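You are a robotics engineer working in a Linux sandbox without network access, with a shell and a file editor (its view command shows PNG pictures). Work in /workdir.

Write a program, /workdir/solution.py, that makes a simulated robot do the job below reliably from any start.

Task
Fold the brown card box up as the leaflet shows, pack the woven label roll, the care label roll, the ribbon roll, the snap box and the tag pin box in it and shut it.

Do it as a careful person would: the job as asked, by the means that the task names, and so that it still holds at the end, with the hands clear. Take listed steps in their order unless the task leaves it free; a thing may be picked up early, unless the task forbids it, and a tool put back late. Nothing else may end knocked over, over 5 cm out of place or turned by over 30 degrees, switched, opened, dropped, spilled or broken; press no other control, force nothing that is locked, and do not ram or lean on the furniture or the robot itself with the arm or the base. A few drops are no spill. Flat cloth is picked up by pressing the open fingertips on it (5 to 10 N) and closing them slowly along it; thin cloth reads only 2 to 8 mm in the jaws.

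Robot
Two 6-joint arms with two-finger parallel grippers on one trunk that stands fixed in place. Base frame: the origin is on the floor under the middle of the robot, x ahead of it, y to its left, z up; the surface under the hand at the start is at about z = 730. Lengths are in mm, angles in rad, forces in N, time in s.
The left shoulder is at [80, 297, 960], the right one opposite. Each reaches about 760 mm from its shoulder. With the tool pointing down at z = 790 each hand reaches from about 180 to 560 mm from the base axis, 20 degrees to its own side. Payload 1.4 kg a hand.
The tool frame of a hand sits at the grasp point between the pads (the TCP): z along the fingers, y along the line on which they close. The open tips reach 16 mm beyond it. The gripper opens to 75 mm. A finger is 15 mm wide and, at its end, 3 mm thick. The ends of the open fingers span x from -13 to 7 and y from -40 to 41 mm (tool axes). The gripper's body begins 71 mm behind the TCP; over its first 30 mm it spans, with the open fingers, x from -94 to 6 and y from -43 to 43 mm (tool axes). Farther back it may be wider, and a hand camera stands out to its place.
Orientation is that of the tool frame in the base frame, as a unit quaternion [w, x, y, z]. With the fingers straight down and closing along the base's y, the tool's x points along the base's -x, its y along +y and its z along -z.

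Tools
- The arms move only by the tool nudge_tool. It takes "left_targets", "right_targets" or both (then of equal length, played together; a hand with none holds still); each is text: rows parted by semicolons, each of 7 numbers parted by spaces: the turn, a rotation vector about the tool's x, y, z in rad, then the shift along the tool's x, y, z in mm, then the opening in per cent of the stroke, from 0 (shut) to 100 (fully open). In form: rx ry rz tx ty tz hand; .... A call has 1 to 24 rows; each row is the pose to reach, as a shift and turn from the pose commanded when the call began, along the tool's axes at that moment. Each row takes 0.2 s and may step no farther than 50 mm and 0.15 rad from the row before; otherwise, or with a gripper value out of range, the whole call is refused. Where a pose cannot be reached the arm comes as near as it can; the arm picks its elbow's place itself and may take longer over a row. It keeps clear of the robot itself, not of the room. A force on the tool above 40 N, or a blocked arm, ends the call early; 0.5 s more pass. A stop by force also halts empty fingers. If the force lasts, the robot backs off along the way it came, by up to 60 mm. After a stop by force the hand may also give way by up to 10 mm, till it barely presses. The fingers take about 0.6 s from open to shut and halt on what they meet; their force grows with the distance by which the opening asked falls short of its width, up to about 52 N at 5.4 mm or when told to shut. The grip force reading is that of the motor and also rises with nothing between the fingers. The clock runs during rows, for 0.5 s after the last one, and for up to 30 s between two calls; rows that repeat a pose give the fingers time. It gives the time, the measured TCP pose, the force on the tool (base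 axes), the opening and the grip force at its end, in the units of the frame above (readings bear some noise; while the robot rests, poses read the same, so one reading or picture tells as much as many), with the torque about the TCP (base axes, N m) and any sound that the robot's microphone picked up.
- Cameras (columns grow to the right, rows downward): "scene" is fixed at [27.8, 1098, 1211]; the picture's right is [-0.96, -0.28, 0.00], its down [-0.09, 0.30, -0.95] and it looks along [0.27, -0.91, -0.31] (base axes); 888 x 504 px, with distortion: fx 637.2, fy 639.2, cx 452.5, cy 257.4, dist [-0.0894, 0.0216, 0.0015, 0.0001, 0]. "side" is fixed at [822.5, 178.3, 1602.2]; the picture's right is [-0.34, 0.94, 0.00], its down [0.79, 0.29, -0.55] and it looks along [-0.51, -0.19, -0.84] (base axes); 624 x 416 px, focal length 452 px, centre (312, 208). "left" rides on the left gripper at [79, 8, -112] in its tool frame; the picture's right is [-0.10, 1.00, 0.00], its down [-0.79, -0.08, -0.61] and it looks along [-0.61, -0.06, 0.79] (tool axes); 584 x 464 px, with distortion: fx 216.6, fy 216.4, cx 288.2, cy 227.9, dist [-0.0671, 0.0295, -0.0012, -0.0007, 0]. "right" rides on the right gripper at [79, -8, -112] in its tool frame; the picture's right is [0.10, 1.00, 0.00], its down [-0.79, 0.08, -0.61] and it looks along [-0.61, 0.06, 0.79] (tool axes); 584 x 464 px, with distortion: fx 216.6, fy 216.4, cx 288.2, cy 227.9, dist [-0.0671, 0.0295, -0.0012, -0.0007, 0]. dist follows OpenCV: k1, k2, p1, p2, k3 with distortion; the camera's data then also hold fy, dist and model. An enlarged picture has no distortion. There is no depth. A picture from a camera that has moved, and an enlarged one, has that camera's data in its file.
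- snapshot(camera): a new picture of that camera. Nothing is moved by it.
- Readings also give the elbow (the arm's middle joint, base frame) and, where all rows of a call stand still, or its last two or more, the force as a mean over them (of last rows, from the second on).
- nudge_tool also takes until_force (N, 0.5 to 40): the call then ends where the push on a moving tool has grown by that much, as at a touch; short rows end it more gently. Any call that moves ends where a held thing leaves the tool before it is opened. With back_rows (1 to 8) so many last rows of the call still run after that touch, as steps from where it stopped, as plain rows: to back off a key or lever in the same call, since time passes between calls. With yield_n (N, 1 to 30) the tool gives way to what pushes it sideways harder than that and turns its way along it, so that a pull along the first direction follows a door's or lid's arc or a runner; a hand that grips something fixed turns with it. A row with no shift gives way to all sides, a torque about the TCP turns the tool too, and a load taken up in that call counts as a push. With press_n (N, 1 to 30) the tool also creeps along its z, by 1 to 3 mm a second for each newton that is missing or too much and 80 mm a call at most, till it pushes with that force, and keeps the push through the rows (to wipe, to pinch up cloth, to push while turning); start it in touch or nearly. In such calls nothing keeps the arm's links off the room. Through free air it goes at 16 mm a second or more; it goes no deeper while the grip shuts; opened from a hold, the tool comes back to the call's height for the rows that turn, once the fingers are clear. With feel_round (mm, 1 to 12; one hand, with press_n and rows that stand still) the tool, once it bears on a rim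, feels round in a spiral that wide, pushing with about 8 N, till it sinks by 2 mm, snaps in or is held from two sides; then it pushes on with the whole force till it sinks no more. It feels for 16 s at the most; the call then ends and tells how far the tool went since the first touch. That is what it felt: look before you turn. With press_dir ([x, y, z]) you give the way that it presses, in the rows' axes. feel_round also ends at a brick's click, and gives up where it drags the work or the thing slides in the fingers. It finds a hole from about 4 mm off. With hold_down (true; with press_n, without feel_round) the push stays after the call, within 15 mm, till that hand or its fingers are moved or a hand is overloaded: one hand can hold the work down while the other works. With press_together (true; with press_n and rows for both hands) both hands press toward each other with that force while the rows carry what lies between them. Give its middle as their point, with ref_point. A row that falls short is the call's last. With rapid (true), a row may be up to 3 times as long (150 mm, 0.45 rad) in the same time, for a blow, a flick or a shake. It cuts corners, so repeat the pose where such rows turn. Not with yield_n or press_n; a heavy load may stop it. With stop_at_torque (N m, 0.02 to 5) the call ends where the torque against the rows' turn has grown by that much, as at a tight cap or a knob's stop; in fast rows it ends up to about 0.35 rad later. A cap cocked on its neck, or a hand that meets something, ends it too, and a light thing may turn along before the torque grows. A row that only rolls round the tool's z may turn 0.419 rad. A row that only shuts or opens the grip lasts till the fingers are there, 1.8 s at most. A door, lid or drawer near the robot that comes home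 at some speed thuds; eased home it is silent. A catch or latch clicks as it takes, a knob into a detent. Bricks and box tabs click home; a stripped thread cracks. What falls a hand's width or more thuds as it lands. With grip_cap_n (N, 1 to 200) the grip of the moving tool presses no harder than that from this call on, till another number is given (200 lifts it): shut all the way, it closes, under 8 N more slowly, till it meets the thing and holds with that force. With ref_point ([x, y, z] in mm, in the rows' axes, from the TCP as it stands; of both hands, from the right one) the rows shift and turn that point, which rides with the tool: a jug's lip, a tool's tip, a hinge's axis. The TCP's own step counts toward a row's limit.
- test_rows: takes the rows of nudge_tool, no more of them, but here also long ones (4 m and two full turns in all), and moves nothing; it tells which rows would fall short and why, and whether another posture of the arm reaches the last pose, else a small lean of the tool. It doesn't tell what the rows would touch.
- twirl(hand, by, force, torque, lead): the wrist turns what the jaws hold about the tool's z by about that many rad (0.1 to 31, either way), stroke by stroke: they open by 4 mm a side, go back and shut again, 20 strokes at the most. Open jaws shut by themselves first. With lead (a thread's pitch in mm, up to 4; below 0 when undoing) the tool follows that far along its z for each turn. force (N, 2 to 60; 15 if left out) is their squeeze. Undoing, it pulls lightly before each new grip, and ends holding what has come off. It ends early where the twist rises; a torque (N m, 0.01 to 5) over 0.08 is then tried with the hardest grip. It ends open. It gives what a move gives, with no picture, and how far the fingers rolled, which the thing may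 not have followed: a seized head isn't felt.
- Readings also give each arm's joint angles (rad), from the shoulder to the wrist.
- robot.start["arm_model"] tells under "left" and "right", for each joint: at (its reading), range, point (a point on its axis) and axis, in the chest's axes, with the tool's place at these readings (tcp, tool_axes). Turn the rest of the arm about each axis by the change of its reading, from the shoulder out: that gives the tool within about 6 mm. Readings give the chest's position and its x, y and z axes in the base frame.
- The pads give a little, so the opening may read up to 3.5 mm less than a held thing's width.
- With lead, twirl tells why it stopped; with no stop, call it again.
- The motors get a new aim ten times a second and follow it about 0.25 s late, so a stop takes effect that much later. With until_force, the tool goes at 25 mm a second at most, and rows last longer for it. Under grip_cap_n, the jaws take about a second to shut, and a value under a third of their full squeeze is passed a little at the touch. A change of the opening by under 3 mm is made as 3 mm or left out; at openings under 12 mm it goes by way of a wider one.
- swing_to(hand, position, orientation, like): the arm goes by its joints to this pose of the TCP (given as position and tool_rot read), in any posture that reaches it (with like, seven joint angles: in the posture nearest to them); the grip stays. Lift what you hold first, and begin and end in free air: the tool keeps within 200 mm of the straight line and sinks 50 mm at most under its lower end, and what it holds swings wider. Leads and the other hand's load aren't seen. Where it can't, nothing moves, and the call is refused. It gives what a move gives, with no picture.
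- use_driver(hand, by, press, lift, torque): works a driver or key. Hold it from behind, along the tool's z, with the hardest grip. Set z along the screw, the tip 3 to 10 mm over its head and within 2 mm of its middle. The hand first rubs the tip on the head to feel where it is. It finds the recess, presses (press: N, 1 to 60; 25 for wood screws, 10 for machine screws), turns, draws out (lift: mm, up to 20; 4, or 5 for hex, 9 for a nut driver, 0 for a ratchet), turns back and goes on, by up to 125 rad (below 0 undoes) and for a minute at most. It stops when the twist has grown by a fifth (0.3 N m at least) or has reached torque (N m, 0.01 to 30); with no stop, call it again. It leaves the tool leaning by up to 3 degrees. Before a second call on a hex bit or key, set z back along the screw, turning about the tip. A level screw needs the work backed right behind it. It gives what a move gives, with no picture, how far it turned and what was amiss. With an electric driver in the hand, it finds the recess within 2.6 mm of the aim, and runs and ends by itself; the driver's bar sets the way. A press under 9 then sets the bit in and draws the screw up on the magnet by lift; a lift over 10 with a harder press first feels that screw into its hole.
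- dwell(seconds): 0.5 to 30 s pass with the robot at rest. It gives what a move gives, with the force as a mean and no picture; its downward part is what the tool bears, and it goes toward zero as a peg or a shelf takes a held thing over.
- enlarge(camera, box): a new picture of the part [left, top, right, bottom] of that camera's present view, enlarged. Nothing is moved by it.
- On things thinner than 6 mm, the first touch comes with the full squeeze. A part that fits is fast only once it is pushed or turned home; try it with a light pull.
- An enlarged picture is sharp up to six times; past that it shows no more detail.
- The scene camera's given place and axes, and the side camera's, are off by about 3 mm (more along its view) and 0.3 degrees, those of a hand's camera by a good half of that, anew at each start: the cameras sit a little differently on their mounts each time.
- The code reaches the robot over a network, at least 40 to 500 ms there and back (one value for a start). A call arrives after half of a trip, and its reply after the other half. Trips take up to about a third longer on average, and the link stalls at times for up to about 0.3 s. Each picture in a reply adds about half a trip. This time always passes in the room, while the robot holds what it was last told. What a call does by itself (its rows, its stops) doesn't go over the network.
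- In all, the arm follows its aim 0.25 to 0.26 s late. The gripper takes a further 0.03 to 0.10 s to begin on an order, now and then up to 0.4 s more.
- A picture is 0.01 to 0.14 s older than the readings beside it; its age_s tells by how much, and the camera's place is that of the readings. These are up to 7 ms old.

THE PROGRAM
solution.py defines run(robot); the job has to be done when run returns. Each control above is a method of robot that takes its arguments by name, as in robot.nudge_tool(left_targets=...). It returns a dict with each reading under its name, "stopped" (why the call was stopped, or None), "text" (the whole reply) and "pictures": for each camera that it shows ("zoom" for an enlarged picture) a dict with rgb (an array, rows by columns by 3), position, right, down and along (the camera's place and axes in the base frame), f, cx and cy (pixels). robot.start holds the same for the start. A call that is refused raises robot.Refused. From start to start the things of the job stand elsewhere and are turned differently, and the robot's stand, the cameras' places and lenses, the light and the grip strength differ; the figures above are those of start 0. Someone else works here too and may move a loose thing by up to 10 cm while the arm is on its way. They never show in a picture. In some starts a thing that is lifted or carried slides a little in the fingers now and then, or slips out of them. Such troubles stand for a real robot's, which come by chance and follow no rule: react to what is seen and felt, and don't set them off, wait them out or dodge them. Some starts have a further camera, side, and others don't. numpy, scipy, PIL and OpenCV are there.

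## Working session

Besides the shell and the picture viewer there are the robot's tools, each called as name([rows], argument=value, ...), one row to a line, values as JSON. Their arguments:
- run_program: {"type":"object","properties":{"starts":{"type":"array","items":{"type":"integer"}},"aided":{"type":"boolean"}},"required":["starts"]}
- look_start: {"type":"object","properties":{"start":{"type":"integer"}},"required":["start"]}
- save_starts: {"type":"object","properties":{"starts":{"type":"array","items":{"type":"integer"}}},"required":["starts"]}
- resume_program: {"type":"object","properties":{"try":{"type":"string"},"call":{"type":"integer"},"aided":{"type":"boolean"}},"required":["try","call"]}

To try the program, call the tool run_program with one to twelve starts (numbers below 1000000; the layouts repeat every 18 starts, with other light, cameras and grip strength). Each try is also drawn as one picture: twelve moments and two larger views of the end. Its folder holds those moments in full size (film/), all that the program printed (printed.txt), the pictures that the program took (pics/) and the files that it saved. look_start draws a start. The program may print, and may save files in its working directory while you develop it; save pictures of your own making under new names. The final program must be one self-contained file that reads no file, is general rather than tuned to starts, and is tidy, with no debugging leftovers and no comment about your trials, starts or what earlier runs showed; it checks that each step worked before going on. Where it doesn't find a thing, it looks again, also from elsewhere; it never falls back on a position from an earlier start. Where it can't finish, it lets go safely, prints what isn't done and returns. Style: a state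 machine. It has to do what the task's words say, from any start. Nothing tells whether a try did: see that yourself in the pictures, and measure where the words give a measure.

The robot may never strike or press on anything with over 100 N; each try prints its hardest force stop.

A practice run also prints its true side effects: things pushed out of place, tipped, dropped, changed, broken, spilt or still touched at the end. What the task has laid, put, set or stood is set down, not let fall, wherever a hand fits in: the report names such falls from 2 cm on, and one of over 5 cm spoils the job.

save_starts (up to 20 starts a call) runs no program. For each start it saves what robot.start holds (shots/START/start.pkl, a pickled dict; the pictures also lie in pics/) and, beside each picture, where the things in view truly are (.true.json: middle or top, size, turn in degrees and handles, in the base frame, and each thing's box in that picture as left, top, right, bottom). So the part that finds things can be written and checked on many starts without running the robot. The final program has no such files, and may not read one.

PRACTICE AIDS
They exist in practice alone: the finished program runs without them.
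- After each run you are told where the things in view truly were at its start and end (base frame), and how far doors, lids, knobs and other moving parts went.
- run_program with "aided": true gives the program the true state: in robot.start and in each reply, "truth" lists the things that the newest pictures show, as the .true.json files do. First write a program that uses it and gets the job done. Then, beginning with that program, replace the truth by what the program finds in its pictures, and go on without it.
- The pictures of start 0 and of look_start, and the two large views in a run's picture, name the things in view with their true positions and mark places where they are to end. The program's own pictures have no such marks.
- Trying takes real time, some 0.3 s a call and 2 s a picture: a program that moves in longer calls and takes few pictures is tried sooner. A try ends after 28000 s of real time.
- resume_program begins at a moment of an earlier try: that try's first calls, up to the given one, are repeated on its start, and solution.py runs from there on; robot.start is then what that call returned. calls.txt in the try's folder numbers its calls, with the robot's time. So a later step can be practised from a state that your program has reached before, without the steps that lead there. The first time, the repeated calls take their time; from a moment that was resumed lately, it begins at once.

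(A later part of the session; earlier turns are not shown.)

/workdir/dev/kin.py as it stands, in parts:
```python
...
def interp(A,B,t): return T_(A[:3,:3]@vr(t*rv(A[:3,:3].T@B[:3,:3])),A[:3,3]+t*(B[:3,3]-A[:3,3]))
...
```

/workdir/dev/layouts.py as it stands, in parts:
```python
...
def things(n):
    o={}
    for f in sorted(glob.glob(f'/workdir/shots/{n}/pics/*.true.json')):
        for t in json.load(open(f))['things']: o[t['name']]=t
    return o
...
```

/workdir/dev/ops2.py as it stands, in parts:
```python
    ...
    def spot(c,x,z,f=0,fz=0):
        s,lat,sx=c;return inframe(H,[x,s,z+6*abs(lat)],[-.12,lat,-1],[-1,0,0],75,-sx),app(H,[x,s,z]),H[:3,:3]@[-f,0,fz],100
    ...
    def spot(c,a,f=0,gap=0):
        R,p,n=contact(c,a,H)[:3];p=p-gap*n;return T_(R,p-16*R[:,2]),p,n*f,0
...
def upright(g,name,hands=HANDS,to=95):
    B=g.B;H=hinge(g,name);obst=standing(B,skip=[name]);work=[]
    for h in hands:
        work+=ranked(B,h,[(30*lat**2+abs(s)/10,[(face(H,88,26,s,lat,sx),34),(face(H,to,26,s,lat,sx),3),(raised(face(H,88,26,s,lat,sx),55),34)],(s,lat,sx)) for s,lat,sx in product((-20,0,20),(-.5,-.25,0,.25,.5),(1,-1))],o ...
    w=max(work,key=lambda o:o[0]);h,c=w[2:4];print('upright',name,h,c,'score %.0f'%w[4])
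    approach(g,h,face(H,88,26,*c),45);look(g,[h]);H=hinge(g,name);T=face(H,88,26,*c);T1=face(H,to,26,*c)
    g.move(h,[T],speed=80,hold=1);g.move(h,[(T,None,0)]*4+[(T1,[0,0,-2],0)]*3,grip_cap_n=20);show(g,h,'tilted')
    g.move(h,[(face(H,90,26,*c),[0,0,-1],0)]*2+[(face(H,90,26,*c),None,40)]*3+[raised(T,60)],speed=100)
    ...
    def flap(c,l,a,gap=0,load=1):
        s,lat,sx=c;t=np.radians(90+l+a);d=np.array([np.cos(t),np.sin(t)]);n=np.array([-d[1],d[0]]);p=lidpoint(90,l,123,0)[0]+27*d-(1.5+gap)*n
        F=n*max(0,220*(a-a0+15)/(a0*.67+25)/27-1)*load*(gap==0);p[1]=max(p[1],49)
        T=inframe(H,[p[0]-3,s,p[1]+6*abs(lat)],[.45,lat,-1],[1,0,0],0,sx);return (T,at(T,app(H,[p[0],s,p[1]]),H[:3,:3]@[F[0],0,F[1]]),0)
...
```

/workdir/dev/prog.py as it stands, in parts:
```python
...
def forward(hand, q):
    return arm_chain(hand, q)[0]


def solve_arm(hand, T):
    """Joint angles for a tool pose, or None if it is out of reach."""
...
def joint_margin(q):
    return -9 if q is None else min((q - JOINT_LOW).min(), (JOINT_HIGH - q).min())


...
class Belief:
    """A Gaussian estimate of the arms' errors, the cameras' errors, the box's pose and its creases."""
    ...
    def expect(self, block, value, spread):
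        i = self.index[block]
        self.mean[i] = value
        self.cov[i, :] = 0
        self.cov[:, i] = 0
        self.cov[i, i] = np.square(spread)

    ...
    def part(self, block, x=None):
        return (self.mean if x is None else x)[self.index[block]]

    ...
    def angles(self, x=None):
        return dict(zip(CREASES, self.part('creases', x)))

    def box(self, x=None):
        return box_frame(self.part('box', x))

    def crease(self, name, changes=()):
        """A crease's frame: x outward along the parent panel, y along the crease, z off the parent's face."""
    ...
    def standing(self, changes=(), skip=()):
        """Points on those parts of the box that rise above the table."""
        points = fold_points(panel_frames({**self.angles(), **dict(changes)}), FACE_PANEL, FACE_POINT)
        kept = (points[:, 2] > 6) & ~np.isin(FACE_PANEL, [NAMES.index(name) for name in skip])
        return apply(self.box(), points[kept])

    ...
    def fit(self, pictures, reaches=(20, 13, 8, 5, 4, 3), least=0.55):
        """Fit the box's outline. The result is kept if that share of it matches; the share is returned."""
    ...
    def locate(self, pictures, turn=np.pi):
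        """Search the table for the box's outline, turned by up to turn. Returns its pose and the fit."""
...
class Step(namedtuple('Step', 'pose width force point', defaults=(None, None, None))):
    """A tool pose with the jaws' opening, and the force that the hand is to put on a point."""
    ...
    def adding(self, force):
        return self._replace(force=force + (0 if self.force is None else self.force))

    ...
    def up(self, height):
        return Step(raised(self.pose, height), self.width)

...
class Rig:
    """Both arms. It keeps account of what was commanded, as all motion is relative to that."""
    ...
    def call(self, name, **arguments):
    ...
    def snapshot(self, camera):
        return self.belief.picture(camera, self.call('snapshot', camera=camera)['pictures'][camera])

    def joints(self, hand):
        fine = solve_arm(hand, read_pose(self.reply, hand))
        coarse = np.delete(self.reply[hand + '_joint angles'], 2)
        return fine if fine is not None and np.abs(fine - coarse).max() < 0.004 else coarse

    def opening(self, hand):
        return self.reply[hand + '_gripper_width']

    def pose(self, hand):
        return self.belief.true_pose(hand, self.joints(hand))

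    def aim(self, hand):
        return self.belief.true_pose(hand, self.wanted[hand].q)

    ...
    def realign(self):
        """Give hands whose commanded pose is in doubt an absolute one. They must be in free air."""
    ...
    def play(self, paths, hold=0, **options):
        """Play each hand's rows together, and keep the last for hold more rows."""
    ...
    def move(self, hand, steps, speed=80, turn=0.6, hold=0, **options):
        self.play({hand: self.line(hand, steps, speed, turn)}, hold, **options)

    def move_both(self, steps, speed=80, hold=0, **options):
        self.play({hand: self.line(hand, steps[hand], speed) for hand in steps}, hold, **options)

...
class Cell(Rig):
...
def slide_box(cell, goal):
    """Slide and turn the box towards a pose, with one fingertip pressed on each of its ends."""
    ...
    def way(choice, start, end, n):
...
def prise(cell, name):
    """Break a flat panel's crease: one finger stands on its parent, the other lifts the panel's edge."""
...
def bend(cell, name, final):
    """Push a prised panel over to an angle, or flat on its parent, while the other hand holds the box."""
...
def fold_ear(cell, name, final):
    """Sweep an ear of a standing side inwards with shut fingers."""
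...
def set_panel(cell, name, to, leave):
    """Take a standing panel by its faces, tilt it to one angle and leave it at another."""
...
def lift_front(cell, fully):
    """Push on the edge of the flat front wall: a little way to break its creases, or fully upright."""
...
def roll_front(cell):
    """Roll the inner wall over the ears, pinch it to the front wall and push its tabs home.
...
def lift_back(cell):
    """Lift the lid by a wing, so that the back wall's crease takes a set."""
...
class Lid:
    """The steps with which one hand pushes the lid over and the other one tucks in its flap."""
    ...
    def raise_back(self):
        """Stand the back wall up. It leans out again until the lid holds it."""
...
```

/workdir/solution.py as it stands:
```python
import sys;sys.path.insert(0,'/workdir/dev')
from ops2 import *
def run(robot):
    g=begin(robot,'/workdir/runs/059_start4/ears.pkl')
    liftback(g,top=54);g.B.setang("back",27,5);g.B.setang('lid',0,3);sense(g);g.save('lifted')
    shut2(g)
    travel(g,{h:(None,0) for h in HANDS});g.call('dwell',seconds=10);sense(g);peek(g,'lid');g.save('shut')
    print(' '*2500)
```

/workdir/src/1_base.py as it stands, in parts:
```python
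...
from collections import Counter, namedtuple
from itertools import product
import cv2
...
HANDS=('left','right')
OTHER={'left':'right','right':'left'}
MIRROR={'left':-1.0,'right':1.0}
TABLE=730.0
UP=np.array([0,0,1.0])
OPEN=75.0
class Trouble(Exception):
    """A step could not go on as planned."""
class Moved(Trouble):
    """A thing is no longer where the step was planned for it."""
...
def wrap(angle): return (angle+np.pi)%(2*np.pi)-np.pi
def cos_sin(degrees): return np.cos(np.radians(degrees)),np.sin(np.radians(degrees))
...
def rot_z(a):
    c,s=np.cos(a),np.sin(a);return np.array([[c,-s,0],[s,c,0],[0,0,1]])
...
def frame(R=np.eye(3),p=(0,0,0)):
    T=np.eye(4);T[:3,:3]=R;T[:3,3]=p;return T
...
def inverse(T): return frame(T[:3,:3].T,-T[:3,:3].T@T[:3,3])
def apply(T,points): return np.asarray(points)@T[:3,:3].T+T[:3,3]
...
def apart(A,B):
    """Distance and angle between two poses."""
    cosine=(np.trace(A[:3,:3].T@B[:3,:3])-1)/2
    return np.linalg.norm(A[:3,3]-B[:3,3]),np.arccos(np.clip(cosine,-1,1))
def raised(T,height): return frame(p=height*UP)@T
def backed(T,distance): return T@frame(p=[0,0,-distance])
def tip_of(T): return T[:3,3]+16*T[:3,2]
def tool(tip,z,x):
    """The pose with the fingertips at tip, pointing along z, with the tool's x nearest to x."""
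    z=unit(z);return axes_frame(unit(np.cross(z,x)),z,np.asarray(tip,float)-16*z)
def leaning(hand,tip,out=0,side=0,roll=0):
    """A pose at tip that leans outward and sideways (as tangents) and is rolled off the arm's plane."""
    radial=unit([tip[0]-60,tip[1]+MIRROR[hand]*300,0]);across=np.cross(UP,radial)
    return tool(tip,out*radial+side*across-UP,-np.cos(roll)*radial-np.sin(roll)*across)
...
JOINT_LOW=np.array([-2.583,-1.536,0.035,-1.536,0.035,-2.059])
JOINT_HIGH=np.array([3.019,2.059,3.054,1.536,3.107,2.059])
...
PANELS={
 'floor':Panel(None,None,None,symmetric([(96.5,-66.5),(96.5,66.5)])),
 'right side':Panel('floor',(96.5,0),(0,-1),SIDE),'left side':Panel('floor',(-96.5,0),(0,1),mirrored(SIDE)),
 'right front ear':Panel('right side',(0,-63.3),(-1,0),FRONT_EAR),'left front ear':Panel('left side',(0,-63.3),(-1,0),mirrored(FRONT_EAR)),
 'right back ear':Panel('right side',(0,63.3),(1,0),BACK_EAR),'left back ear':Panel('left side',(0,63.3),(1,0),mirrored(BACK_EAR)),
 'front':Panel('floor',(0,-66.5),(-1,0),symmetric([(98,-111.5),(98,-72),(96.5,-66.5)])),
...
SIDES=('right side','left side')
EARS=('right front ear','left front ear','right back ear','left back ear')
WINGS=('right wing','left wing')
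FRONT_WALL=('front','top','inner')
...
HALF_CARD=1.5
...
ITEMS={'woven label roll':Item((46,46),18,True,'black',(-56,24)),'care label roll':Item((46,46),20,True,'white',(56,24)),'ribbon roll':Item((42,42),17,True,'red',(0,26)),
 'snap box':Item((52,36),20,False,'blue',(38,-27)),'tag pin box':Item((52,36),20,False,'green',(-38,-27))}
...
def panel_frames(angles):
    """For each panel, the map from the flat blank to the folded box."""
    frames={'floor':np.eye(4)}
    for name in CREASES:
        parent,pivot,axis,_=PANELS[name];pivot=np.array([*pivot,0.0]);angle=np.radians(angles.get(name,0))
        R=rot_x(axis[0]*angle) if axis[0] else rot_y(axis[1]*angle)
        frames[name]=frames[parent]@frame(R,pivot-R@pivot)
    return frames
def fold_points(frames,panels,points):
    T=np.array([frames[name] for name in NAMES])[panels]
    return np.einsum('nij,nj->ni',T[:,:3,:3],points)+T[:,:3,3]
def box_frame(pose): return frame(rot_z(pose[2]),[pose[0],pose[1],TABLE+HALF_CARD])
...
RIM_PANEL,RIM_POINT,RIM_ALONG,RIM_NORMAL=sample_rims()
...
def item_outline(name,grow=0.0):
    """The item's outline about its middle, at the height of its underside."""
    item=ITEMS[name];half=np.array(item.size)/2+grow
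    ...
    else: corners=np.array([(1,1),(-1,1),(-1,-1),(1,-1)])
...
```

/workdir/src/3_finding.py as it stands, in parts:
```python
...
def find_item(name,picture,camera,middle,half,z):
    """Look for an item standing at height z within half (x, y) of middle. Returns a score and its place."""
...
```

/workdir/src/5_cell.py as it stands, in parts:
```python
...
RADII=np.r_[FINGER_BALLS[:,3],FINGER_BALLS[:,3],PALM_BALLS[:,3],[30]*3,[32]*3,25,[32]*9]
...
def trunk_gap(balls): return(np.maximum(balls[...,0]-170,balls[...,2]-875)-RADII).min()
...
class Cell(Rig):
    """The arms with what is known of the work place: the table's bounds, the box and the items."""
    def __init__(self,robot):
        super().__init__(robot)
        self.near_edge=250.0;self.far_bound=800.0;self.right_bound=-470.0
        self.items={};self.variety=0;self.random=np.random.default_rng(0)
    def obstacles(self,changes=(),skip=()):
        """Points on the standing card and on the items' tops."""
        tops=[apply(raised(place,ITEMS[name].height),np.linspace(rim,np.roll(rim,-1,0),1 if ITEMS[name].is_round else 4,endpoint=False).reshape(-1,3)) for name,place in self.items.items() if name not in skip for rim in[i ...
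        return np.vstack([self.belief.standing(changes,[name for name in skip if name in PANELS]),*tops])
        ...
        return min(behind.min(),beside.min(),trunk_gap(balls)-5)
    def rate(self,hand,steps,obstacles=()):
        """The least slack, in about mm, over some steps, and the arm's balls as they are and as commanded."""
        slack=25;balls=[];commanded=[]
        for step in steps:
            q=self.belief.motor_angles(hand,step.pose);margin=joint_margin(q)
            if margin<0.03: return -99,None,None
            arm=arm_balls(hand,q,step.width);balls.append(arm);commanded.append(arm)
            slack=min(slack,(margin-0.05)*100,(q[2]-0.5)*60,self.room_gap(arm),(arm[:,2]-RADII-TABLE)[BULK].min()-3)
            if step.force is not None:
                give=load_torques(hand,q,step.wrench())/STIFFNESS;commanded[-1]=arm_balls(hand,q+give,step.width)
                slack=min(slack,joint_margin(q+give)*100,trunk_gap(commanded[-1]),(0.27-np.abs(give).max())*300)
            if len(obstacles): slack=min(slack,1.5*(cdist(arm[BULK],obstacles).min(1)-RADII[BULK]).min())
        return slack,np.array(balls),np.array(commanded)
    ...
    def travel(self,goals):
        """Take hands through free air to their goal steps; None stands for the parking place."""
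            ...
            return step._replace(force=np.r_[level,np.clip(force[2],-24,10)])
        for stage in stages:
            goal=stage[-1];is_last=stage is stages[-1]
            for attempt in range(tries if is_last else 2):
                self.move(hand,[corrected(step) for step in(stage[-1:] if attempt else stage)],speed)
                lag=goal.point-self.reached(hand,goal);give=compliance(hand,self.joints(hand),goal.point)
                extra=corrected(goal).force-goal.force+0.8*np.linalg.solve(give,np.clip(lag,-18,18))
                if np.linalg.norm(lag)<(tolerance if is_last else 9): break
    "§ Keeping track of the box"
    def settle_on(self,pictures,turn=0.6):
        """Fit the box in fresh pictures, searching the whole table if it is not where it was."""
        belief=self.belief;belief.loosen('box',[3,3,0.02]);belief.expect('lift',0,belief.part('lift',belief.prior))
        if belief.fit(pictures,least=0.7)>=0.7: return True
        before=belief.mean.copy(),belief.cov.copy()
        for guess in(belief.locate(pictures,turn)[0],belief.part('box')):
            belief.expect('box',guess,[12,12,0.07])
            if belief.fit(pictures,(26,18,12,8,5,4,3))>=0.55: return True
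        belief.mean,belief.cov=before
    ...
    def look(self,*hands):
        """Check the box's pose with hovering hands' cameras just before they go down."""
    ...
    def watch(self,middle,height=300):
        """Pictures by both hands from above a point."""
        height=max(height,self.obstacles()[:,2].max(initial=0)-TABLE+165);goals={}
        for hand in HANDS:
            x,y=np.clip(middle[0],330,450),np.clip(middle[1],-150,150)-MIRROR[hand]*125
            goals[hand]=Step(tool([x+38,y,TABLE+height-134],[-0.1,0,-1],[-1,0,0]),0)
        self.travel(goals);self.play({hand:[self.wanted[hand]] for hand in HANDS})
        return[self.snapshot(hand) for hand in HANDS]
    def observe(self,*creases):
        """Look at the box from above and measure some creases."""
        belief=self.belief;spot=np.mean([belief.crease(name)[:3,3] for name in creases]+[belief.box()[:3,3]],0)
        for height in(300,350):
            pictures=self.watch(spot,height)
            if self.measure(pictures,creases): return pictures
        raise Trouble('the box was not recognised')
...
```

View /workdir/v/m.png

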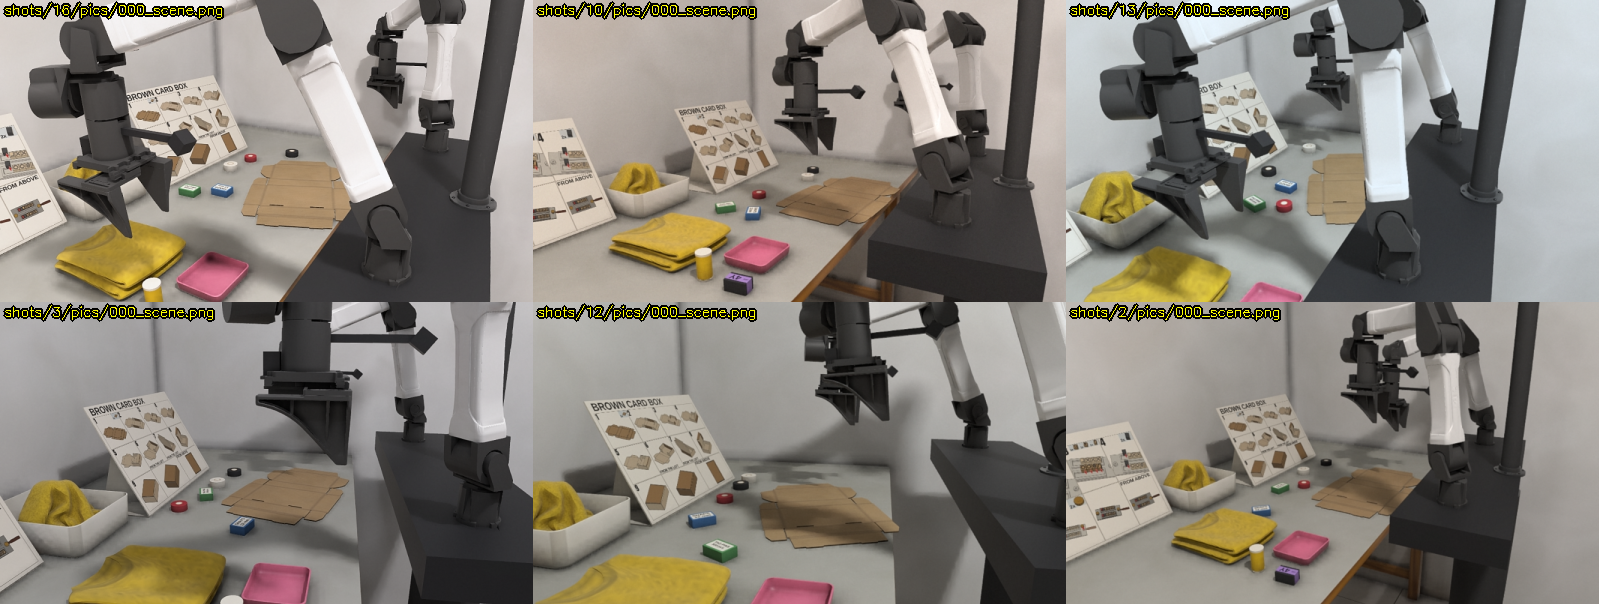

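```bash
cd /workdir; cat > src/7_packing.py <<'EOF'
"§ Moving the items"
SURE=0.8
PLAY=11
CARRY_HEIGHTS=(35,62,90,130,180)
GRASP_LEANS=(-15,0,8,16,24,31,37,42,47)
class Hold(namedtuple('Hold','name hand lean turn')):
    """How a hand holds an item: the fingers lean by so many degrees, in a plane turned from the item's x."""
    def span(self): return ITEMS[self.name].size[int(abs(np.cos(self.turn))>0.7)]
    def bearing(self,point): return np.arctan2(point[1]+MIRROR[self.hand]*300,point[0]-60)
    def step(self,point,yaw,width):
        """The jaws round the item when the middle of its underside is at point."""
        c,s=cos_sin(self.lean);ahead=rot_z(yaw)[:,0];along=s*ahead-c*UP
        tip=point+4*s*ahead+(7+3*abs(s))*UP
        return Step(tool(tip,along,-ahead),width)
    def at(self,place,width): return self.step(place[:3,3],yaw_of(place)+self.turn,width)
def finger_gap(step,points):
    """How far the two wedge-shaped fingers stay from some points."""
    x,y,z=apply(inverse(step.pose),points).T;depth=16-z;y=np.abs(y)-step.width/2
    faces=[-depth,depth-71,x-7,(-x-6-0.85*depth)/1.31,-y,y-np.interp(depth,[0,26,66],[3,6,22])]
    return np.max(faces,0).min(initial=99)
def hold_slack(cell,hold,place,obstacles):
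    """The slack with which a hand can pick an item up at a place, or set it down there."""
    step=hold.at(place,hold.span()+PLAY);slack=cell.rate(hold.hand,[step,step.up(70)],obstacles)[0]
    return min(slack,2*finger_gap(step,obstacles)-4,16)-abs(hold.lean)/8
def spot_items(cell,picture,names,middle,half):
    """Look for items round a point, on the table and in the box. Returns the sure finds as (score, place)."""
    camera=cell.belief.camera(picture);finds={}
    for name in names:
        score,place=find_item(name,picture,camera,middle,half,TABLE)
        if score>=SURE and cell.is_over_floor(place):
            score,place=find_item(name,picture,camera,place[:3,3],(15,15),TABLE+2*HALF_CARD)
        if score>=SURE: finds[name]=(score,place)
    return finds
def search(cell,names):
    """Look over the table from one place after another until the items are found. Returns those missing."""
    best={};names=list(names)
    for name in names: cell.forget(name)
    for x,sideways,lean in((490,125,0.45),(480,340,0.45),(400,125,0),(380,340,0),(520,220,0.7)):
        height=max(TABLE+165,cell.obstacles()[:,2].max(initial=0)+50)
        goals={hand:Step(tool([x,-MIRROR[hand]*sideways,height],[lean,0,-1],[-1,0,0]),0) for hand in HANDS}
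        for picture in cell.pictures_from(goals):
            eye=cell.belief.camera(picture)[:3,3]
            for name,(score,place) in spot_items(cell,picture,names,eye+[110+160*lean,0,0],(230,260)).items():
                value=min(score,1.3)-np.linalg.norm(place[:3,3]-eye)/500
                if value>best.get(name,(-np.inf,))[0]: best[name]=(value,place)
        if len(best)==len(names) and(sideways>300 or min(value for value,_ in best.values())>0.5): break
    for name,(_,place) in best.items(): cell.note(name,place)
    return[name for name in names if name not in best]
def slot_places(cell,hold):
    """The ways in which an item may lie in its slot."""
    turns=np.arange(0,360,15 if ITEMS[hold.name].is_round else 180);slot=[*ITEMS[hold.name].slot,HALF_CARD]
    return[cell.belief.box()@frame(rot_z(np.radians(turn)),slot) for turn in turns]
def spare_spots(cell,name,zone):
    """Free points on the table outside a zone, with a cost for being cramped or far off."""
    x,y=np.meshgrid(np.arange(max(300,cell.near_edge+60),cell.far_bound-40,15),np.arange(cell.right_bound+65,cell.left_bound-55,15))
    spots=np.c_[x.ravel(),y.ravel()];others=[place[:2,3] for other,place in cell.items.items() if other!=name]
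    room=np.minimum(cdist(spots,zone).min(1)-38,cdist(spots,others+[(0,0)]).min(1)-72)
    reach=np.hypot(spots[:,0]-60,np.abs(spots[:,1])-300);way=np.linalg.norm(spots-cell.items[name][:2,3],axis=1)
    cost=np.maximum(0,20-room)/3+np.maximum(0,reach-540)/5+way/60;chosen=[]
    for i in np.argsort(cost):
        if room[i]>0 and reach[i]<600 and all(np.linalg.norm(spots[i]-spot)>40 for spot,_ in chosen): chosen.append((spots[i],cost[i]))
    return chosen[:25]
def spare_places(spots,hold):
    rolls=(-0.5,0,0.5)
    return[(frame(rot_z(hold.bearing(spot)+roll-hold.turn),[*spot,TABLE]),cost+2*abs(roll)) for(spot,cost),roll in product(spots,rolls)]
def best_place(cell,hold,spots):
    """The best place for a held item, in its slot or else on one of some spots, as (slack, cost, place)."""
    obstacles=cell.obstacles(skip=[hold.name])
    places=[(place,0) for place in slot_places(cell,hold)] if spots is None else spare_places(spots,hold)
    rated=[(hold_slack(cell,hold,place,obstacles),cost+cell.variety*cell.random.random(),place) for place,cost in places]
    return max(rated,key=lambda entry:entry[0]+2*min(entry[0],0)-entry[1],default=(-99,0,None))
def plan_hold(cell,name,spots=None):
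    """The best hold for taking an item to its slot, or to one of some spots. Returns it with its slack."""
    place=cell.places()[name];obstacles=cell.obstacles(skip=[name]);best=(-np.inf,None,-99);picks={}
    for hand,lean,turn in product(HANDS,GRASP_LEANS,np.arange(0,360,15 if ITEMS[name].is_round else 90)):
        hold=Hold(name,hand,lean,np.radians(turn));roll=abs(wrap(yaw_of(place)+hold.turn-hold.bearing(place[:3,3])))
        slack=hold_slack(cell,hold,place,obstacles) if roll<1.9 else -99
        value=slack+2*min(slack,0)-2*roll-cell.variety*cell.random.random();kind=(hand,lean,hold.span())
        if slack>-15 and value>picks.get(kind,(-np.inf,))[0]: picks[kind]=(value,hold,slack)
    for value,hold,slack in sorted(picks.values(),key=lambda pick:-pick[0])[:12 if spots is None else 5]:
        later,cost,_=best_place(cell,hold,spots);value+=later+2*min(later,0)-cost
        if value>best[0]: best=(value,hold,min(slack,later))
    return best[1:]
def is_held(cell,hold): return -7<cell.opening(hold.hand)-hold.span()<4
def creep(cell,hand,step,**options):
    """Go to a step in free air and make up for the arm's lag. Returns the shift that this took."""
    cell.move(hand,[step],hold=1,**options)
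    shift=frame(p=np.clip(0.8*(step.pose[:3,3]-cell.pose(hand)[:3,3]),-8,8))
    cell.move(hand,[step._replace(pose=shift@step.pose)],hold=1,**options)
    return shift
def pick_up(cell,hold):
    """Look at an item from close by, take it, and check that it is in the jaws."""
    name,hand=hold.name,hold.hand;planned=place=cell.places()[name]
    obstacles=cell.obstacles(skip=[name])
    width=next((w for w in(OPEN,hold.span()+20) if finger_gap(hold.at(place,w),obstacles)>6),hold.span()+PLAY)
    cell.travel({hand:hold.at(place,width).up(90),OTHER[hand]:None})
    for height in(90,50):
        cell.move(hand,[hold.at(place,width).up(height)],hold=1);picture=cell.snapshot(hand)
        finds=spot_items(cell,picture,[name],place[:3,3],(30,30)) or spot_items(cell,picture,[name],place[:3,3],(130,130))
        if not finds and height<90: break
        if not finds: cell.forget(name);raise Moved(f'the {name} is not where it was')
        place=finds[name][1];turned=wrap(2*(yaw_of(place)-yaw_of(planned)))/2*(not ITEMS[name].is_round)
        place=frame(rot_z(yaw_of(planned)+turned),place[:3,3]);cell.note(name,place)
        if apart(place,planned)[0]>16 or abs(turned)>0.2: raise Moved(f'the {name} has moved')
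    step=hold.at(place,width);step=step._replace(pose=creep(cell,hand,step.up(26))@step.pose)
    cell.move(hand,[step],50,hold=1)
    if cell.pose(hand)[2,3]>hold.at(place,width).pose[2,3]+8: raise Trouble(f'the fingers did not get round the {name}')
    cell.move(hand,[step._replace(width=0)],hold=6,grip_cap_n=14)
    if not is_held(cell,hold): raise Trouble(f'the {name} was missed')
    cell.hold=hold;cell.forget(name)
    return place
def carry_way(cell,hold,start,end):
    """Steps from one place to above another, each as low as the things on the way allow."""
    obstacles=cell.obstacles();beyond=cell.belief.box()[0,3]+190;ends=np.array([start[:2,3],end[:2,3]])
    rolls=[wrap(yaw_of(place)+hold.turn-hold.bearing(place[:3,3])) for place in(start,end)]
    def at(point,roll,height): return hold.step(np.r_[point,TABLE+height],hold.bearing(point)+roll,0)
    def lowest(point,roll):
        least=obstacles[np.linalg.norm(obstacles[:,:2]-point,axis=1)<62,2].max(initial=0)-TABLE+12
        heights=[height for height in CARRY_HEIGHTS if height>=least] or[least]
        return max((min(0,cell.rate(hold.hand,[at(point,roll,height)],obstacles)[0]-5)-height/20,height) for height in heights)
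    best=(-np.inf,None)
    for detour in([],[0],[1],[0,1]):
        corners=[ends[0],*(np.array([beyond,ends[i,1]]) for i in detour),ends[1]]
        legs=[np.linspace(a,b,int(np.linalg.norm(b-a)/28)+2)[1:] for a,b in zip(corners,corners[1:])]
        points=np.vstack([ends[:1],*legs]);turning=np.linspace(*rolls,len(points))
        values,heights=np.array([lowest(*station) for station in zip(points,turning)]).T
        heights=np.max([heights,np.r_[heights[1:],0],np.r_[0,heights[:-1]]],0);value=values.min()+values.sum()/8
        if value>best[0]: best=(value,[at(*station) for station in zip(points,turning,heights)])
    return best[1]
def set_down(cell,start,spots):
    """Carry the held item to its slot, or to one of some spots, and let go once it stands."""
    hold=cell.hold;hand=hold.hand;place=best_place(cell,hold,spots)[2];way=carry_way(cell,hold,start,place)
    cell.move(hand,way[:1],60,carrying=True);cell.move(hand,way[1:],130,0.7,carrying=True)
    if spots is None:
        before=cell.belief.box();cell.look(hand);place=cell.belief.box()@inverse(before)@place
    if not is_held(cell,hold): raise Trouble(f'the {hold.name} has slipped out')
    step=hold.at(place,0);above=62 if spots is None else 25
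    step=step._replace(pose=creep(cell,hand,step.up(above),carrying=True)@step.pose)
    cell.move(hand,[step.up(10)],60,carrying=True)
    cell.move(hand,[step.adding(-1.5*UP)],30,hold=1,carrying=True)
    if cell.pose(hand)[2,3]>hold.at(place,0).pose[2,3]+13: raise Trouble(f'the {hold.name} met something on its way down')
    opened=step._replace(width=hold.span()+PLAY);cell.hold=None;cell.note(hold.name,place)
    cell.move(hand,[step]+[opened]*4+[opened.up(25),opened.up(80)],60)
def fits(name,local):
    """Whether an item at this place in the box's frame leaves room for the lid's wings and flap."""
    x,y,_=apply(local,item_outline(name)).T
    return np.abs(x).max()<89 and y.min()>-54 and y.max()<65
EOF
cat > src/8_job.py <<'EOF'
"§ The job"
class GiveUp(Exception):
    """A step has failed too often."""
WINDOWS={**dict.fromkeys(SIDES,(78,125)),**dict.fromkeys(EARS[:2],(65,110)),**dict.fromkeys(EARS[2:],(86,125)),**dict.fromkeys(WINGS,(87,125)),'flap':(42,150)}
class Job:
    """The state machine. Each state makes one move, checks its outcome and names the state to go on with."""
    def __init__(self,robot):
        self.cell=Cell(robot);self.belief=self.cell.belief
        self.tries=Counter();self.prised=set();self.in_doubt=();self.state=self.survey
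    def run(self):
        shaken=False
        while self.state:
            try:
                if shaken: self.recover()
                shaken=False;self.state=self.state()
            except Trouble as trouble:
                print(f'{self.state.__name__}: {trouble}');shaken=True
                self.attempt('get past '+self.state.__name__,16)
    def attempt(self,what,limit):
        """Count a try at something. Later tries choose more freely among the ways to do it."""
        self.cell.variety=min(12,5*self.tries[what]);self.tries[what]+=1
        if self.tries[what]>limit: raise GiveUp(f'could not {what}')
    def recover(self):
        self.cell.withdraw()
        if self.state!=self.survey and not self.cell.hold: self.check_creases()
    def work_on(self,*creases):
        """Mark creases as unknown until they have been measured again."""
        self.in_doubt=creases
    def check_creases(self):
        self.cell.observe(*self.in_doubt);self.in_doubt=()
    def is_set(self,name): return WINDOWS[name][0]<=self.belief.angle(name)<=WINDOWS[name][1]
    def nearest_first(self,names): return sorted(names,key=lambda name:self.belief.crease(name)[0,3])
    def work_pose(self,near=False):
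        """Where both hands can work on the box; for its near panels there must be table beside them."""
        cell=self.cell;x=max(395,cell.near_edge+160) if near else max(365,cell.near_edge+70)
        if np.cos(self.belief.part('box')[2])<0: return np.array([x,15,np.radians(185)])
        return np.array([x,min(-15,cell.left_bound-290),np.radians(-5)])
    def position(self,near=False):
        goal=self.work_pose(near)
        for _ in range(5):
            miss=self.belief.part('box')-goal
            if abs(miss[0])<13 and abs(miss[1])<22 and abs(wrap(miss[2]))<0.1: return
            if self.in_the_way([goal]): self.make_room([goal]);continue
            slide_box(self.cell,goal);self.cell.observe()
    def zone(self,goals):
        """Points on the table that the box covers on its way to some poses."""
        start=self.belief.part('box');points=fold_points(panel_frames(self.belief.angles()),RIM_PANEL,RIM_POINT)[::3]
        changes=[np.r_[goal[:2]-start[:2],wrap(goal[2]-start[2])] for goal in goals]
        poses=[start+t*change for change in changes for t in np.linspace(0,1,6)]
        return np.vstack([apply(box_frame(pose),points)[:,:2] for pose in poses or[start]])
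    def in_the_way(self,goals):
        zone=self.zone(goals);gaps={name:cdist([place[:2,3]],zone).min() for name,place in self.cell.items.items()}
        return sorted((name for name in gaps if gaps[name]<33),key=lambda name:-self.cell.items[name][0,3])
    def make_room(self,goals):
        """Move one item that is in the way to a free spot."""
        name=self.in_the_way(goals)[0];self.attempt(f'move the {name} aside',7)
        self.set_aside(name,self.zone(goals))
    def set_aside(self,name,zone):
        spots=spare_spots(self.cell,name,zone);hold,slack=plan_hold(self.cell,name,spots)
        if slack<-15: raise Trouble(f'no way to move the {name} was found')
        set_down(self.cell,pick_up(self.cell,hold),spots)
    def tend_items(self):
        """Set down an item that a trouble has left in a hand, and look for those that are lost."""
        cell=self.cell
        if cell.hold and is_held(cell,cell.hold):
            hold=cell.hold;start=cell.aim(hold.hand)@inverse(hold.at(frame(),0).pose)
            fits_in=self.state==self.pack and best_place(cell,hold,None)[0]>-3 and self.tries['get past pack']%3
            set_down(cell,start,None if fits_in else spare_spots(cell,start[:2,3],self.zone([self.work_pose()])))
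        cell.hold=None;lost=[name for name in ITEMS if name not in cell.places()]
        if lost and(missing:=search(cell,lost)): raise Trouble(f'the {missing[0]} was not found')
    def survey(self):
        """Find the blank and the items, and learn the arms' errors from views of the blank."""
        cell,belief=self.cell,self.belief;self.attempt('find the box and the items',4)
        pictures=[cell.snapshot(camera) for camera in('scene',*HANDS)]
        belief.expect('box',belief.locate(pictures)[0],[25,25,0.1])
        for picture in pictures: belief.fit([picture],(30,20,13,8,5,4,3))
        cell.observe();cell.calibrate();blank=apply(belief.box(),RIM_POINT)
        self.tend_items();items=np.array([place[:2,3] for place in cell.items.values()])
        cell.near_edge=blank[:,0].min()+25;cell.far_bound=max(items[:,0].max()+45,630)
        cell.right_bound=min(items[:,1].min(),-360)-70;cell.left_bound=max(items[:,1].max()+60,blank[:,1].max()+20,230)
        return self.clear
    def clear(self):
        """Move items that lie where the blank is to be folded."""
        self.tend_items();goals=[self.work_pose(True),self.work_pose()]
        if not self.in_the_way(goals): return self.sides
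        self.make_room(goals)
        return self.clear
    def raise_leaf(self,name,final,near):
        self.attempt(f'fold the {name}',10);self.tend_items();self.position(near);self.work_on(name)
        if self.belief.angle(name)<20 and name not in self.prised:
            if prise(self.cell,name): self.prised.add(name);self.in_doubt=();return
        else:
            self.prised.discard(name);bend(self.cell,name,final)
        self.check_creases()
    def sides(self):
        for name,near in zip(self.nearest_first(SIDES),(True,False)):
            if not self.is_set(name): self.raise_leaf(name,170,near);return self.sides
        return self.ears
    def ears(self):
        """Turn the four ears in, and leave the sides upright."""
        for name in EARS:
            if not self.is_set(name) and self.tries[f'fold the {name}']<4:
                self.attempt(f'fold the {name}',4);self.position();self.work_on(name,PANELS[name].parent)
                fold_ear(self.cell,name,140 if 'front' in name else 160);self.check_creases()
                return self.ears
        for name in SIDES:
            if not 85<self.belief.angle(name)<96 and self.tries[f'right the {name}']<3:
                self.attempt(f'right the {name}',3);self.work_on(name);set_panel(self.cell,name,95,90);self.check_creases()
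                return self.ears
        return self.front
    def front(self):
        """Raise the front wall, and roll it over the ears until its tabs click."""
        cell=self.cell;self.attempt('lock the front wall',9);self.position();self.work_on(*FRONT_WALL)
        if self.belief.angle('front')<20: lift_front(cell,False);lift_front(cell,True)
        elif roll_front(cell): self.work_on();self.check_creases();return self.cover
        self.check_creases()
        return self.front
    def cover(self):
        """Crease the lid's wings and its flap."""
        for name,final,near in zip((*self.nearest_first(WINGS),'flap'),(170,170,95),(True,False,False)):
            if not self.is_set(name): self.raise_leaf(name,final,near);return self.cover
        return self.back
    def back(self):
        angle=self.belief.angle('back')
        if angle>38: return self.pack
        self.attempt('raise the back wall',7);self.position();self.work_on('back','lid')
        if angle<15: lift_back(self.cell)
        else: Lid(self.cell).raise_back()
        self.check_creases()
        return self.back
    def pack(self):
        """Put the next item in its slot, by way of a nearer spot if need be, and look into the box."""
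        cell=self.cell;self.tend_items()
        name=next((name for name in ITEMS if name not in cell.packed or not fits(name,cell.packed[name])),None)
        if name is None: return self.shut
        self.attempt(f'pack the {name}',9);hold,slack=plan_hold(cell,name)
        if slack<0 and name in cell.items and self.tries[f'pack the {name}']%3: self.set_aside(name,self.zone([]));return self.pack
        if hold is None: raise Trouble(f'no way to pack the {name} was found')
        set_down(cell,pick_up(cell,hold),None);self.check_contents()
        return self.pack
    def check_contents(self):
        cell=self.cell;names=list(cell.packed);pictures=cell.observe()
        finds=[spot_items(cell,picture,names,self.belief.box()[:3,3],(110,110)) for picture in pictures]
        for name in names:
            cell.forget(name);seen=[found[name] for found in finds if name in found]
            if seen: cell.note(name,max(seen,key=lambda find:find[0])[1])
    def shut(self):
        self.attempt('shut the lid',5);self.work_on('back','lid','flap');Lid(self.cell).shut()
        return self.check
    def check(self):
        """Let the card settle with the hands off, and see that the lid has stayed down."""
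        self.cell.travel(dict.fromkeys(HANDS));self.cell.call('dwell',seconds=5);self.work_on('back','lid');self.check_creases()
        if self.belief.angle('back')+self.belief.angle('lid')<174: return self.shut
        self.cell.travel(dict.fromkeys(HANDS))
        return None
    def abandon(self,reason):
        """Let go safely and tell what is left to do."""
        with suppress(Trouble): self.cell.withdraw()
        with suppress(Trouble):
            if self.cell.hold: self.tend_items()
        with suppress(Trouble): self.cell.travel(dict.fromkeys(HANDS))
        unpacked=', '.join(name for name in ITEMS if name not in self.cell.packed) or 'nothing'
        print(f'Not done: {reason} (state {self.state.__name__}). The box is not shut. Still to pack: {unpacked}.')
def run(robot):
    job=Job(robot)
    try: job.run()
    except GiveUp as reason: job.abandon(reason)
    else: print('The box is folded, packed and shut.')
EOF
python3 - <<'EOF'
import re
def sub(f,a,b,n=1):
    s=open(f).read();assert s.count(a)>=1,(f,a);open(f,'w').write(s.replace(a,b,n))
sub('src/1_base.py','from itertools import product','from contextlib import suppress\nfrom itertools import product')
sub('src/1_base.py','def tip_of(T)','def yaw_of(T): return np.arctan2(T[1,0],T[0,0])\ndef tip_of(T)')
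sub('src/7_packing.py','def spare_spots(cell,name,zone):','def spare_spots(cell,origin,zone):')
sub('src/7_packing.py','others=[place[:2,3] for other,place in cell.items.items() if other!=name]','others=[place[:2,3] for place in cell.items.values()]')
sub('src/7_packing.py','spots-cell.items[name][:2,3]','spots-origin')
sub('src/8_job.py','spare_spots(self.cell,name,zone)','spare_spots(self.cell,self.cell.items[name][:2,3],zone)')
f='src/5_cell.py'
sub(f,"""self.right_bound=-470.0
        self.items={};self.variety=0;self.random=np.random.default_rng(0)
""","""self.right_bound=-470.0;self.left_bound=450.0
        self.items={};self.packed={};self.hold=None;self.variety=0;self.random=np.random.default_rng(0)
    def places(self):
        \"\"\"Where the items on the table and those in the box are, in the base frame.\"\"\"
        return{**self.items,**{name:self.belief.box()@local for name,local in self.packed.items()}}
    def is_over_floor(self,place):
        x,y,_=apply(inverse(self.belief.box()),place[:3,3]);return abs(x)<96 and abs(y)<66
    def forget(self,name): self.items.pop(name,None);self.packed.pop(name,None)
    def note(self,name,place):
        self.forget(name)
        if self.is_over_floor(place): self.packed[name]=inverse(self.belief.box())@place
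        else: self.items[name]=place
""")
s=open(f).read()
a=s.index("        tops=[apply(raised(place");b=s.index("    def rate(")
s=s[:a]+'''        points=[self.belief.standing(changes,[name for name in skip if name in PANELS])]
        for name,place in self.places().items():
            if name not in skip:
                rim=item_outline(name);n=1 if ITEMS[name].is_round else 6
                rim=np.linspace(rim,np.roll(rim,-1,0),n,endpoint=False).reshape(-1,3)
                points.append(apply(raised(place,ITEMS[name].height),np.r_[rim,0.6*rim[::2]]))
        return np.vstack(points)
    def room_gap(self,balls):
        """Behind the items stands the leaflet, and to their left lie other low things."""
        x,y,z=np.moveaxis(balls,-1,0)
        gaps=[self.far_bound-x,y-self.right_bound,np.maximum(self.left_bound-y,z-TABLE-60)]
        return min((np.min(gaps,0)-RADII).min(),trunk_gap(balls)-5)
'''+s[b:]
s=s.replace('''    "§ Keeping track of the box"\n''','''    def withdraw(self):
        """Take all loads off, let go of any card, and draw both hands back and up from where they are."""
        for hand in HANDS:
            self.wanted[hand]=self.wanted[hand]._replace(q=np.clip(self.joints(hand),JOINT_LOW+0.01,JOINT_HIGH-0.01))
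        with suppress(Trouble): self.move_both({hand:[Step(self.aim(hand))] for hand in HANDS},hold=1)
        for hand in sorted(HANDS,key=lambda hand:-self.pose(hand)[2,3]):
            here=Step(self.aim(hand));keeps=self.hold and self.hold.hand==hand
            if here.pose[2,3]>TABLE+(80 if keeps else 200): continue
            if not keeps and self.opening(hand)>self.wanted[hand].width+1.5: here=here._replace(width=min(OPEN,self.opening(hand)+16))
            for way in([here.back(30),here.back(30).up(60)],[here.up(70)],[here.back(60)])[int(bool(keeps)):]:
                with suppress(Trouble): self.move(hand,[here]*3+way,60);break
        self.realign()
''')
a=s.index("        self.travel(goals);self.play({hand:[self.wanted[hand]] for hand in HANDS})");b=s.index("    def observe(")
s=s[:a]+'''        return self.pictures_from(goals)
    def pictures_from(self,goals):
        self.travel(goals);hands=[hand for hand in goals if goals[hand]];self.play({hand:[self.wanted[hand]] for hand in hands})
        return[self.snapshot(hand) for hand in hands]
    def calibrate(self):
        """View the flat blank in several postures, which tells how the joints' readings are off."""
        x,y,_=self.belief.part('box')
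        for hand in HANDS:
            m=MIRROR[hand];middle=np.array([np.clip(x,340,420),-m*np.clip(-m*y,0,220),TABLE])
            for shift,out,side,roll in(((0,-60*m,120),0,0,0.7*m),((60,-20*m,85),0.4,0.3*m,0),((0,10*m,80),0.2,-0.3*m,-0.8*m)):
                step=Step(leaning(hand,middle+shift,out,side,-roll),0)
                if self.rate(hand,[step])[0]>0: self.settle_on(self.pictures_from({hand:step,OTHER[hand]:None}))
'''+s[b:]
open(f,'w').write(s)
EOF
python3 build.py
```

```text
2817 lines; long: [929, 1054]
```

```bash
cd /workdir; head -5 runs/060*/calls.txt | cut -c1-200; tail -3 runs/060*/calls.txt | cut -c1-200
cat > dev/hooks.py <<'EOF'
# logging hooks shared by the dry run and by dev builds (exec'd in the program's namespace)
import time as _time
np.set_printoptions(precision=1,suppress=True,linewidth=200)
def short(v):
    if isinstance(v,(float,np.floating)): return '%.3g'%v
    if isinstance(v,np.ndarray): return '['+' '.join('%.0f'%x for x in v[:3,3])+' z %.1f %.1f]'%tuple(v[:2,2]) if v.shape==(4,4) else 'R' if v.shape==(3,3) else str(v)
    if isinstance(v,(tuple,list)): return '('+','.join(map(short,v[:5]))+')'
    return str(v)
LINE=[]
def note(*a): LINE.append(' '.join(map(short,a)))
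def flush():
    if LINE: print(' '.join(LINE));LINE.clear()
def logged(name):
    f=globals()[name]
    def g(cell,*a,**k):
        flush();note('>',name,*[x for x in a if not isinstance(x,list)][:2]);r=f(cell,*a,**k)
        if isinstance(r,(bool,np.bool_,list)): note('=',r)
        return r
    globals()[name]=g
for _n in'slide_box prise bend fold_ear set_panel lift_front roll_front lift_back pick_up set_down search'.split(): logged(_n)
def around(owner,name,after=None,before=None,static=False):
    f=globals()[name] if owner is None else getattr(owner,name)
    def g(*a,**k):
        if before: before(*a)
        r=f(*a,**k)
        if after: after(r,*a)
        return r
    if owner is None: globals()[name]=g
    else: setattr(owner,name,staticmethod(g) if static else g)
SLACKS=[]
def _opt(o): SLACKS.append(o.slack);note(o.hand[0].upper(),'s%.0f'%o.slack,o.choice)
around(Cell,'best',lambda r,*a:_opt(r),static=True)
around(Cell,'team',lambda r,*a:(_opt(r[0]),_opt(r[1]),SLACKS.append(r[2]-20),note('gap%.0f'%r[2])),static=True)
around(None,'plan_hold',lambda r,*a:(flush(),note('hold',a[1],'spot' if len(a)>2 else 'slot',r[0] and r[0][1:],'s%.0f'%r[1])))
around(Lid,'take_up',before=lambda s,sh:(flush(),note('> lid',sh)))
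around(Cell,'withdraw',before=lambda s:(flush(),note('> withdraw')))
_travel=Cell.travel;_gap=Cell.route_gap
def travel(s,goals):
    G=[];s.route_gap=lambda *a:(G.append(_gap(s,*a)),G[-1])[1]
    try: _travel(s,goals)
    finally: del s.route_gap
    if max(G)<6: note('ROUTE%.0f'%max(G))
Cell.travel=travel
EOF
cat > dev/dry.py <<'EOF'
"""python3 dev/dry.py N...: kinematic dry run of dev/prog.py with perfect sight"""
import sys,pickle,json,glob,traceback,time
exec(compile(open('/workdir/dev/prog.py').read(),'/workdir/dev/prog.py','exec'));exec(open('/workdir/dev/hooks.py').read())
def things(n):
    return{t['name']:t for f in sorted(glob.glob(f'/workdir/shots/{n}/pics/*.true.json')) for t in json.load(open(f))['things']}
class Fake:
    class Refused(Exception): pass
    def __init__(s,n):
        s.start=pickle.load(open(f'/workdir/shots/{n}/start.pkl','rb'));s.things=things(n);s.rows=s.calls=s.pics=0
        s.items={k:frame(rot_z(np.radians(t['yaw'])),[*t['centre'][:2],TABLE]) for k,t in s.things.items() if k in ITEMS}
def call(s,name,**a):
    f=s.robot;f.calls+=1;r=dict(s.reply,stopped=None,text='')
    for h in HANDS:
        if h+'_targets' in a: f.rows+=a[h+'_targets'].count(';')/(1+(OTHER[h]+'_targets' in a))+1
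        q=s.wanted[h].q;T=forward(h,q);w=s.wanted[h].width
        r.update({h+'_position':T[:3,3],h+'_tool_rot':np.roll(Rotation.from_matrix(T[:3,:3]).as_quat(),1),h+'_joint angles':np.insert(q,2,0),h+'_gripper_width':w or 58})
    if a.get('grip_cap_n')==11: s.clicks=2
    s.reply=r;return r
Rig.call=call
class P:
    joints=None;camera='scene';reported=frame(p=[400,0,1000])
def snapshot(s,c): s.robot.pics+=1;return P
Rig.snapshot=snapshot
Belief.fit=lambda *a,**k:1
Belief.locate=lambda s,*a:(np.r_[F.things['brown card box']['centre'][:2],np.radians(F.things['brown card box']['yaw'])],1)
Cell.measure=lambda *a:True
is_held=lambda *a:True
def spot_items(cell,p,names,*a): return{n:(1.3,F.items[n]) for n in names}
around(None,'set_down',lambda r,cell,*a:F.items.update(cell.places()))
def fresh(n):
    global F;F=Fake(n);return Job(F)
if __name__=='__main__':
    for n in map(int,sys.argv[1:]):
        t=time.time();j=fresh(n)
        try: j.run()
        except GiveUp as e: flush();print('GIVEUP',e)
        except Exception: flush();print(''.join(traceback.format_exc().splitlines(True)[-8:]))
        flush();print(f'== {n}: calls {F.calls} rows {F.rows:.0f} pics {F.pics} cpu {time.time()-t:.0f} edge {j.cell.near_edge:.0f}')
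EOF
python3 dev/dry.py 4 2>&1 | cut -c1-190
```

```text
1 1.9 s nudge_tool
2 3.4 s nudge_tool
3 3.7 s snapshot
4 6.1 s nudge_tool
5 6.4 s snapshot
485 750.0 s dwell
486 750.2 s enlarge
487 750.6 s enlarge
ROUTE-14
> search = ()
hold ribbon roll spot (left,31,2.62) s12
> pick_up (ribbon roll,left,31,2.62)
> set_down [576 24 730 z 0.0 0.0]
hold woven label roll spot (right,0,6.02) s16
> pick_up (woven label roll,right,0,6.02)
> set_down [491 -284 730 z 0.0 0.0]
sides: the left hand cannot reach [459. 140. 912.]
> slide_box [419.3  15.    3.2] L s25 ((0,-140),left,0,0,9) R s25 ((0,200),right,0,0,9) gap175
sides: the left hand cannot reach [459. 140. 912.]
> withdraw
sides: the left hand cannot reach [459. 140. 912.]
> withdraw
sides: the left hand cannot reach [459. 140. 912.]
> withdraw
sides: the left hand cannot reach [459. 140. 912.]
> withdraw
sides: the left hand cannot reach [459. 140. 912.]
> withdraw
sides: the left hand cannot reach [459. 140. 912.]
> withdraw
sides: the left hand cannot reach [459. 140. 912.]
> withdraw
sides: the left hand cannot reach [459. 140. 912.]
> withdraw
sides: the left hand cannot reach [459. 140. 912.]
> withdraw
sides: the left hand cannot reach [459. 140. 912.]
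> withdraw
sides: the left hand cannot reach [459. 140. 912.]
> withdraw
sides: the left hand cannot reach [459. 140. 912.]
> withdraw
sides: the left hand cannot reach [459. 140. 912.]
> withdraw
sides: the left hand cannot reach [459. 140. 912.]
> withdraw
sides: the left hand cannot reach [459. 140. 912.]
> withdraw
sides: the left hand cannot reach [459. 140. 912.]
> withdraw
GIVEUP could not get past sides
== 4: calls 71 rows 358 pics 21 cpu 1 edge 259
```

```bash
cd /workdir; python3 - <<'EOF'
exec(open('dev/prog.py').read())
print('least lean (deg) for margin>0.06; rows z TCP, cols r')
rs=range(200,620,40);print('    ',*['%4d'%r for r in rs])
for z in range(740,1060,40):
    o=[]
    for r in rs:
        v=next((a for a in range(-30,70,3) if (q:=solve_arm('left',tool(np.array([60+r,300,z])+16*np.array([np.sin(np.radians(a)),0,-np.cos(np.radians(a))]),[np.tan(np.radians(a)),0,-1],[-1,0,0]))) is not None and joint_margin(q)>.06 and q[2]>.5),None)
        o.append('%4s'%v)
    print('%4d'%z,*o)
EOF
```

```text
least lean (deg) for margin>0.06; rows z TCP, cols r
      200  240  280  320  360  400  440  480  520  560  600
 740  -30  -30  -30  -30  -27  -18   -9    0    9   18   27
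 780  -30  -30  -30  -30  -24  -18   -9    0    9   18   30
 820  -30  -30  -30  -30  -21  -15   -6    3   12   21   30
 860  -30  -30  -30  -24  -18  -12   -3    3   15   24   33
 900  -30  -30  -24  -18  -12   -6    0    9   18   27   36
 940  -24  -18  -15  -12   -6    0    6   12   21   30   39
 980  -12   -9   -6   -3    0    6   12   18   27   33   42
1020    3    3    3    6    9   12   18   24   30   39   48
```

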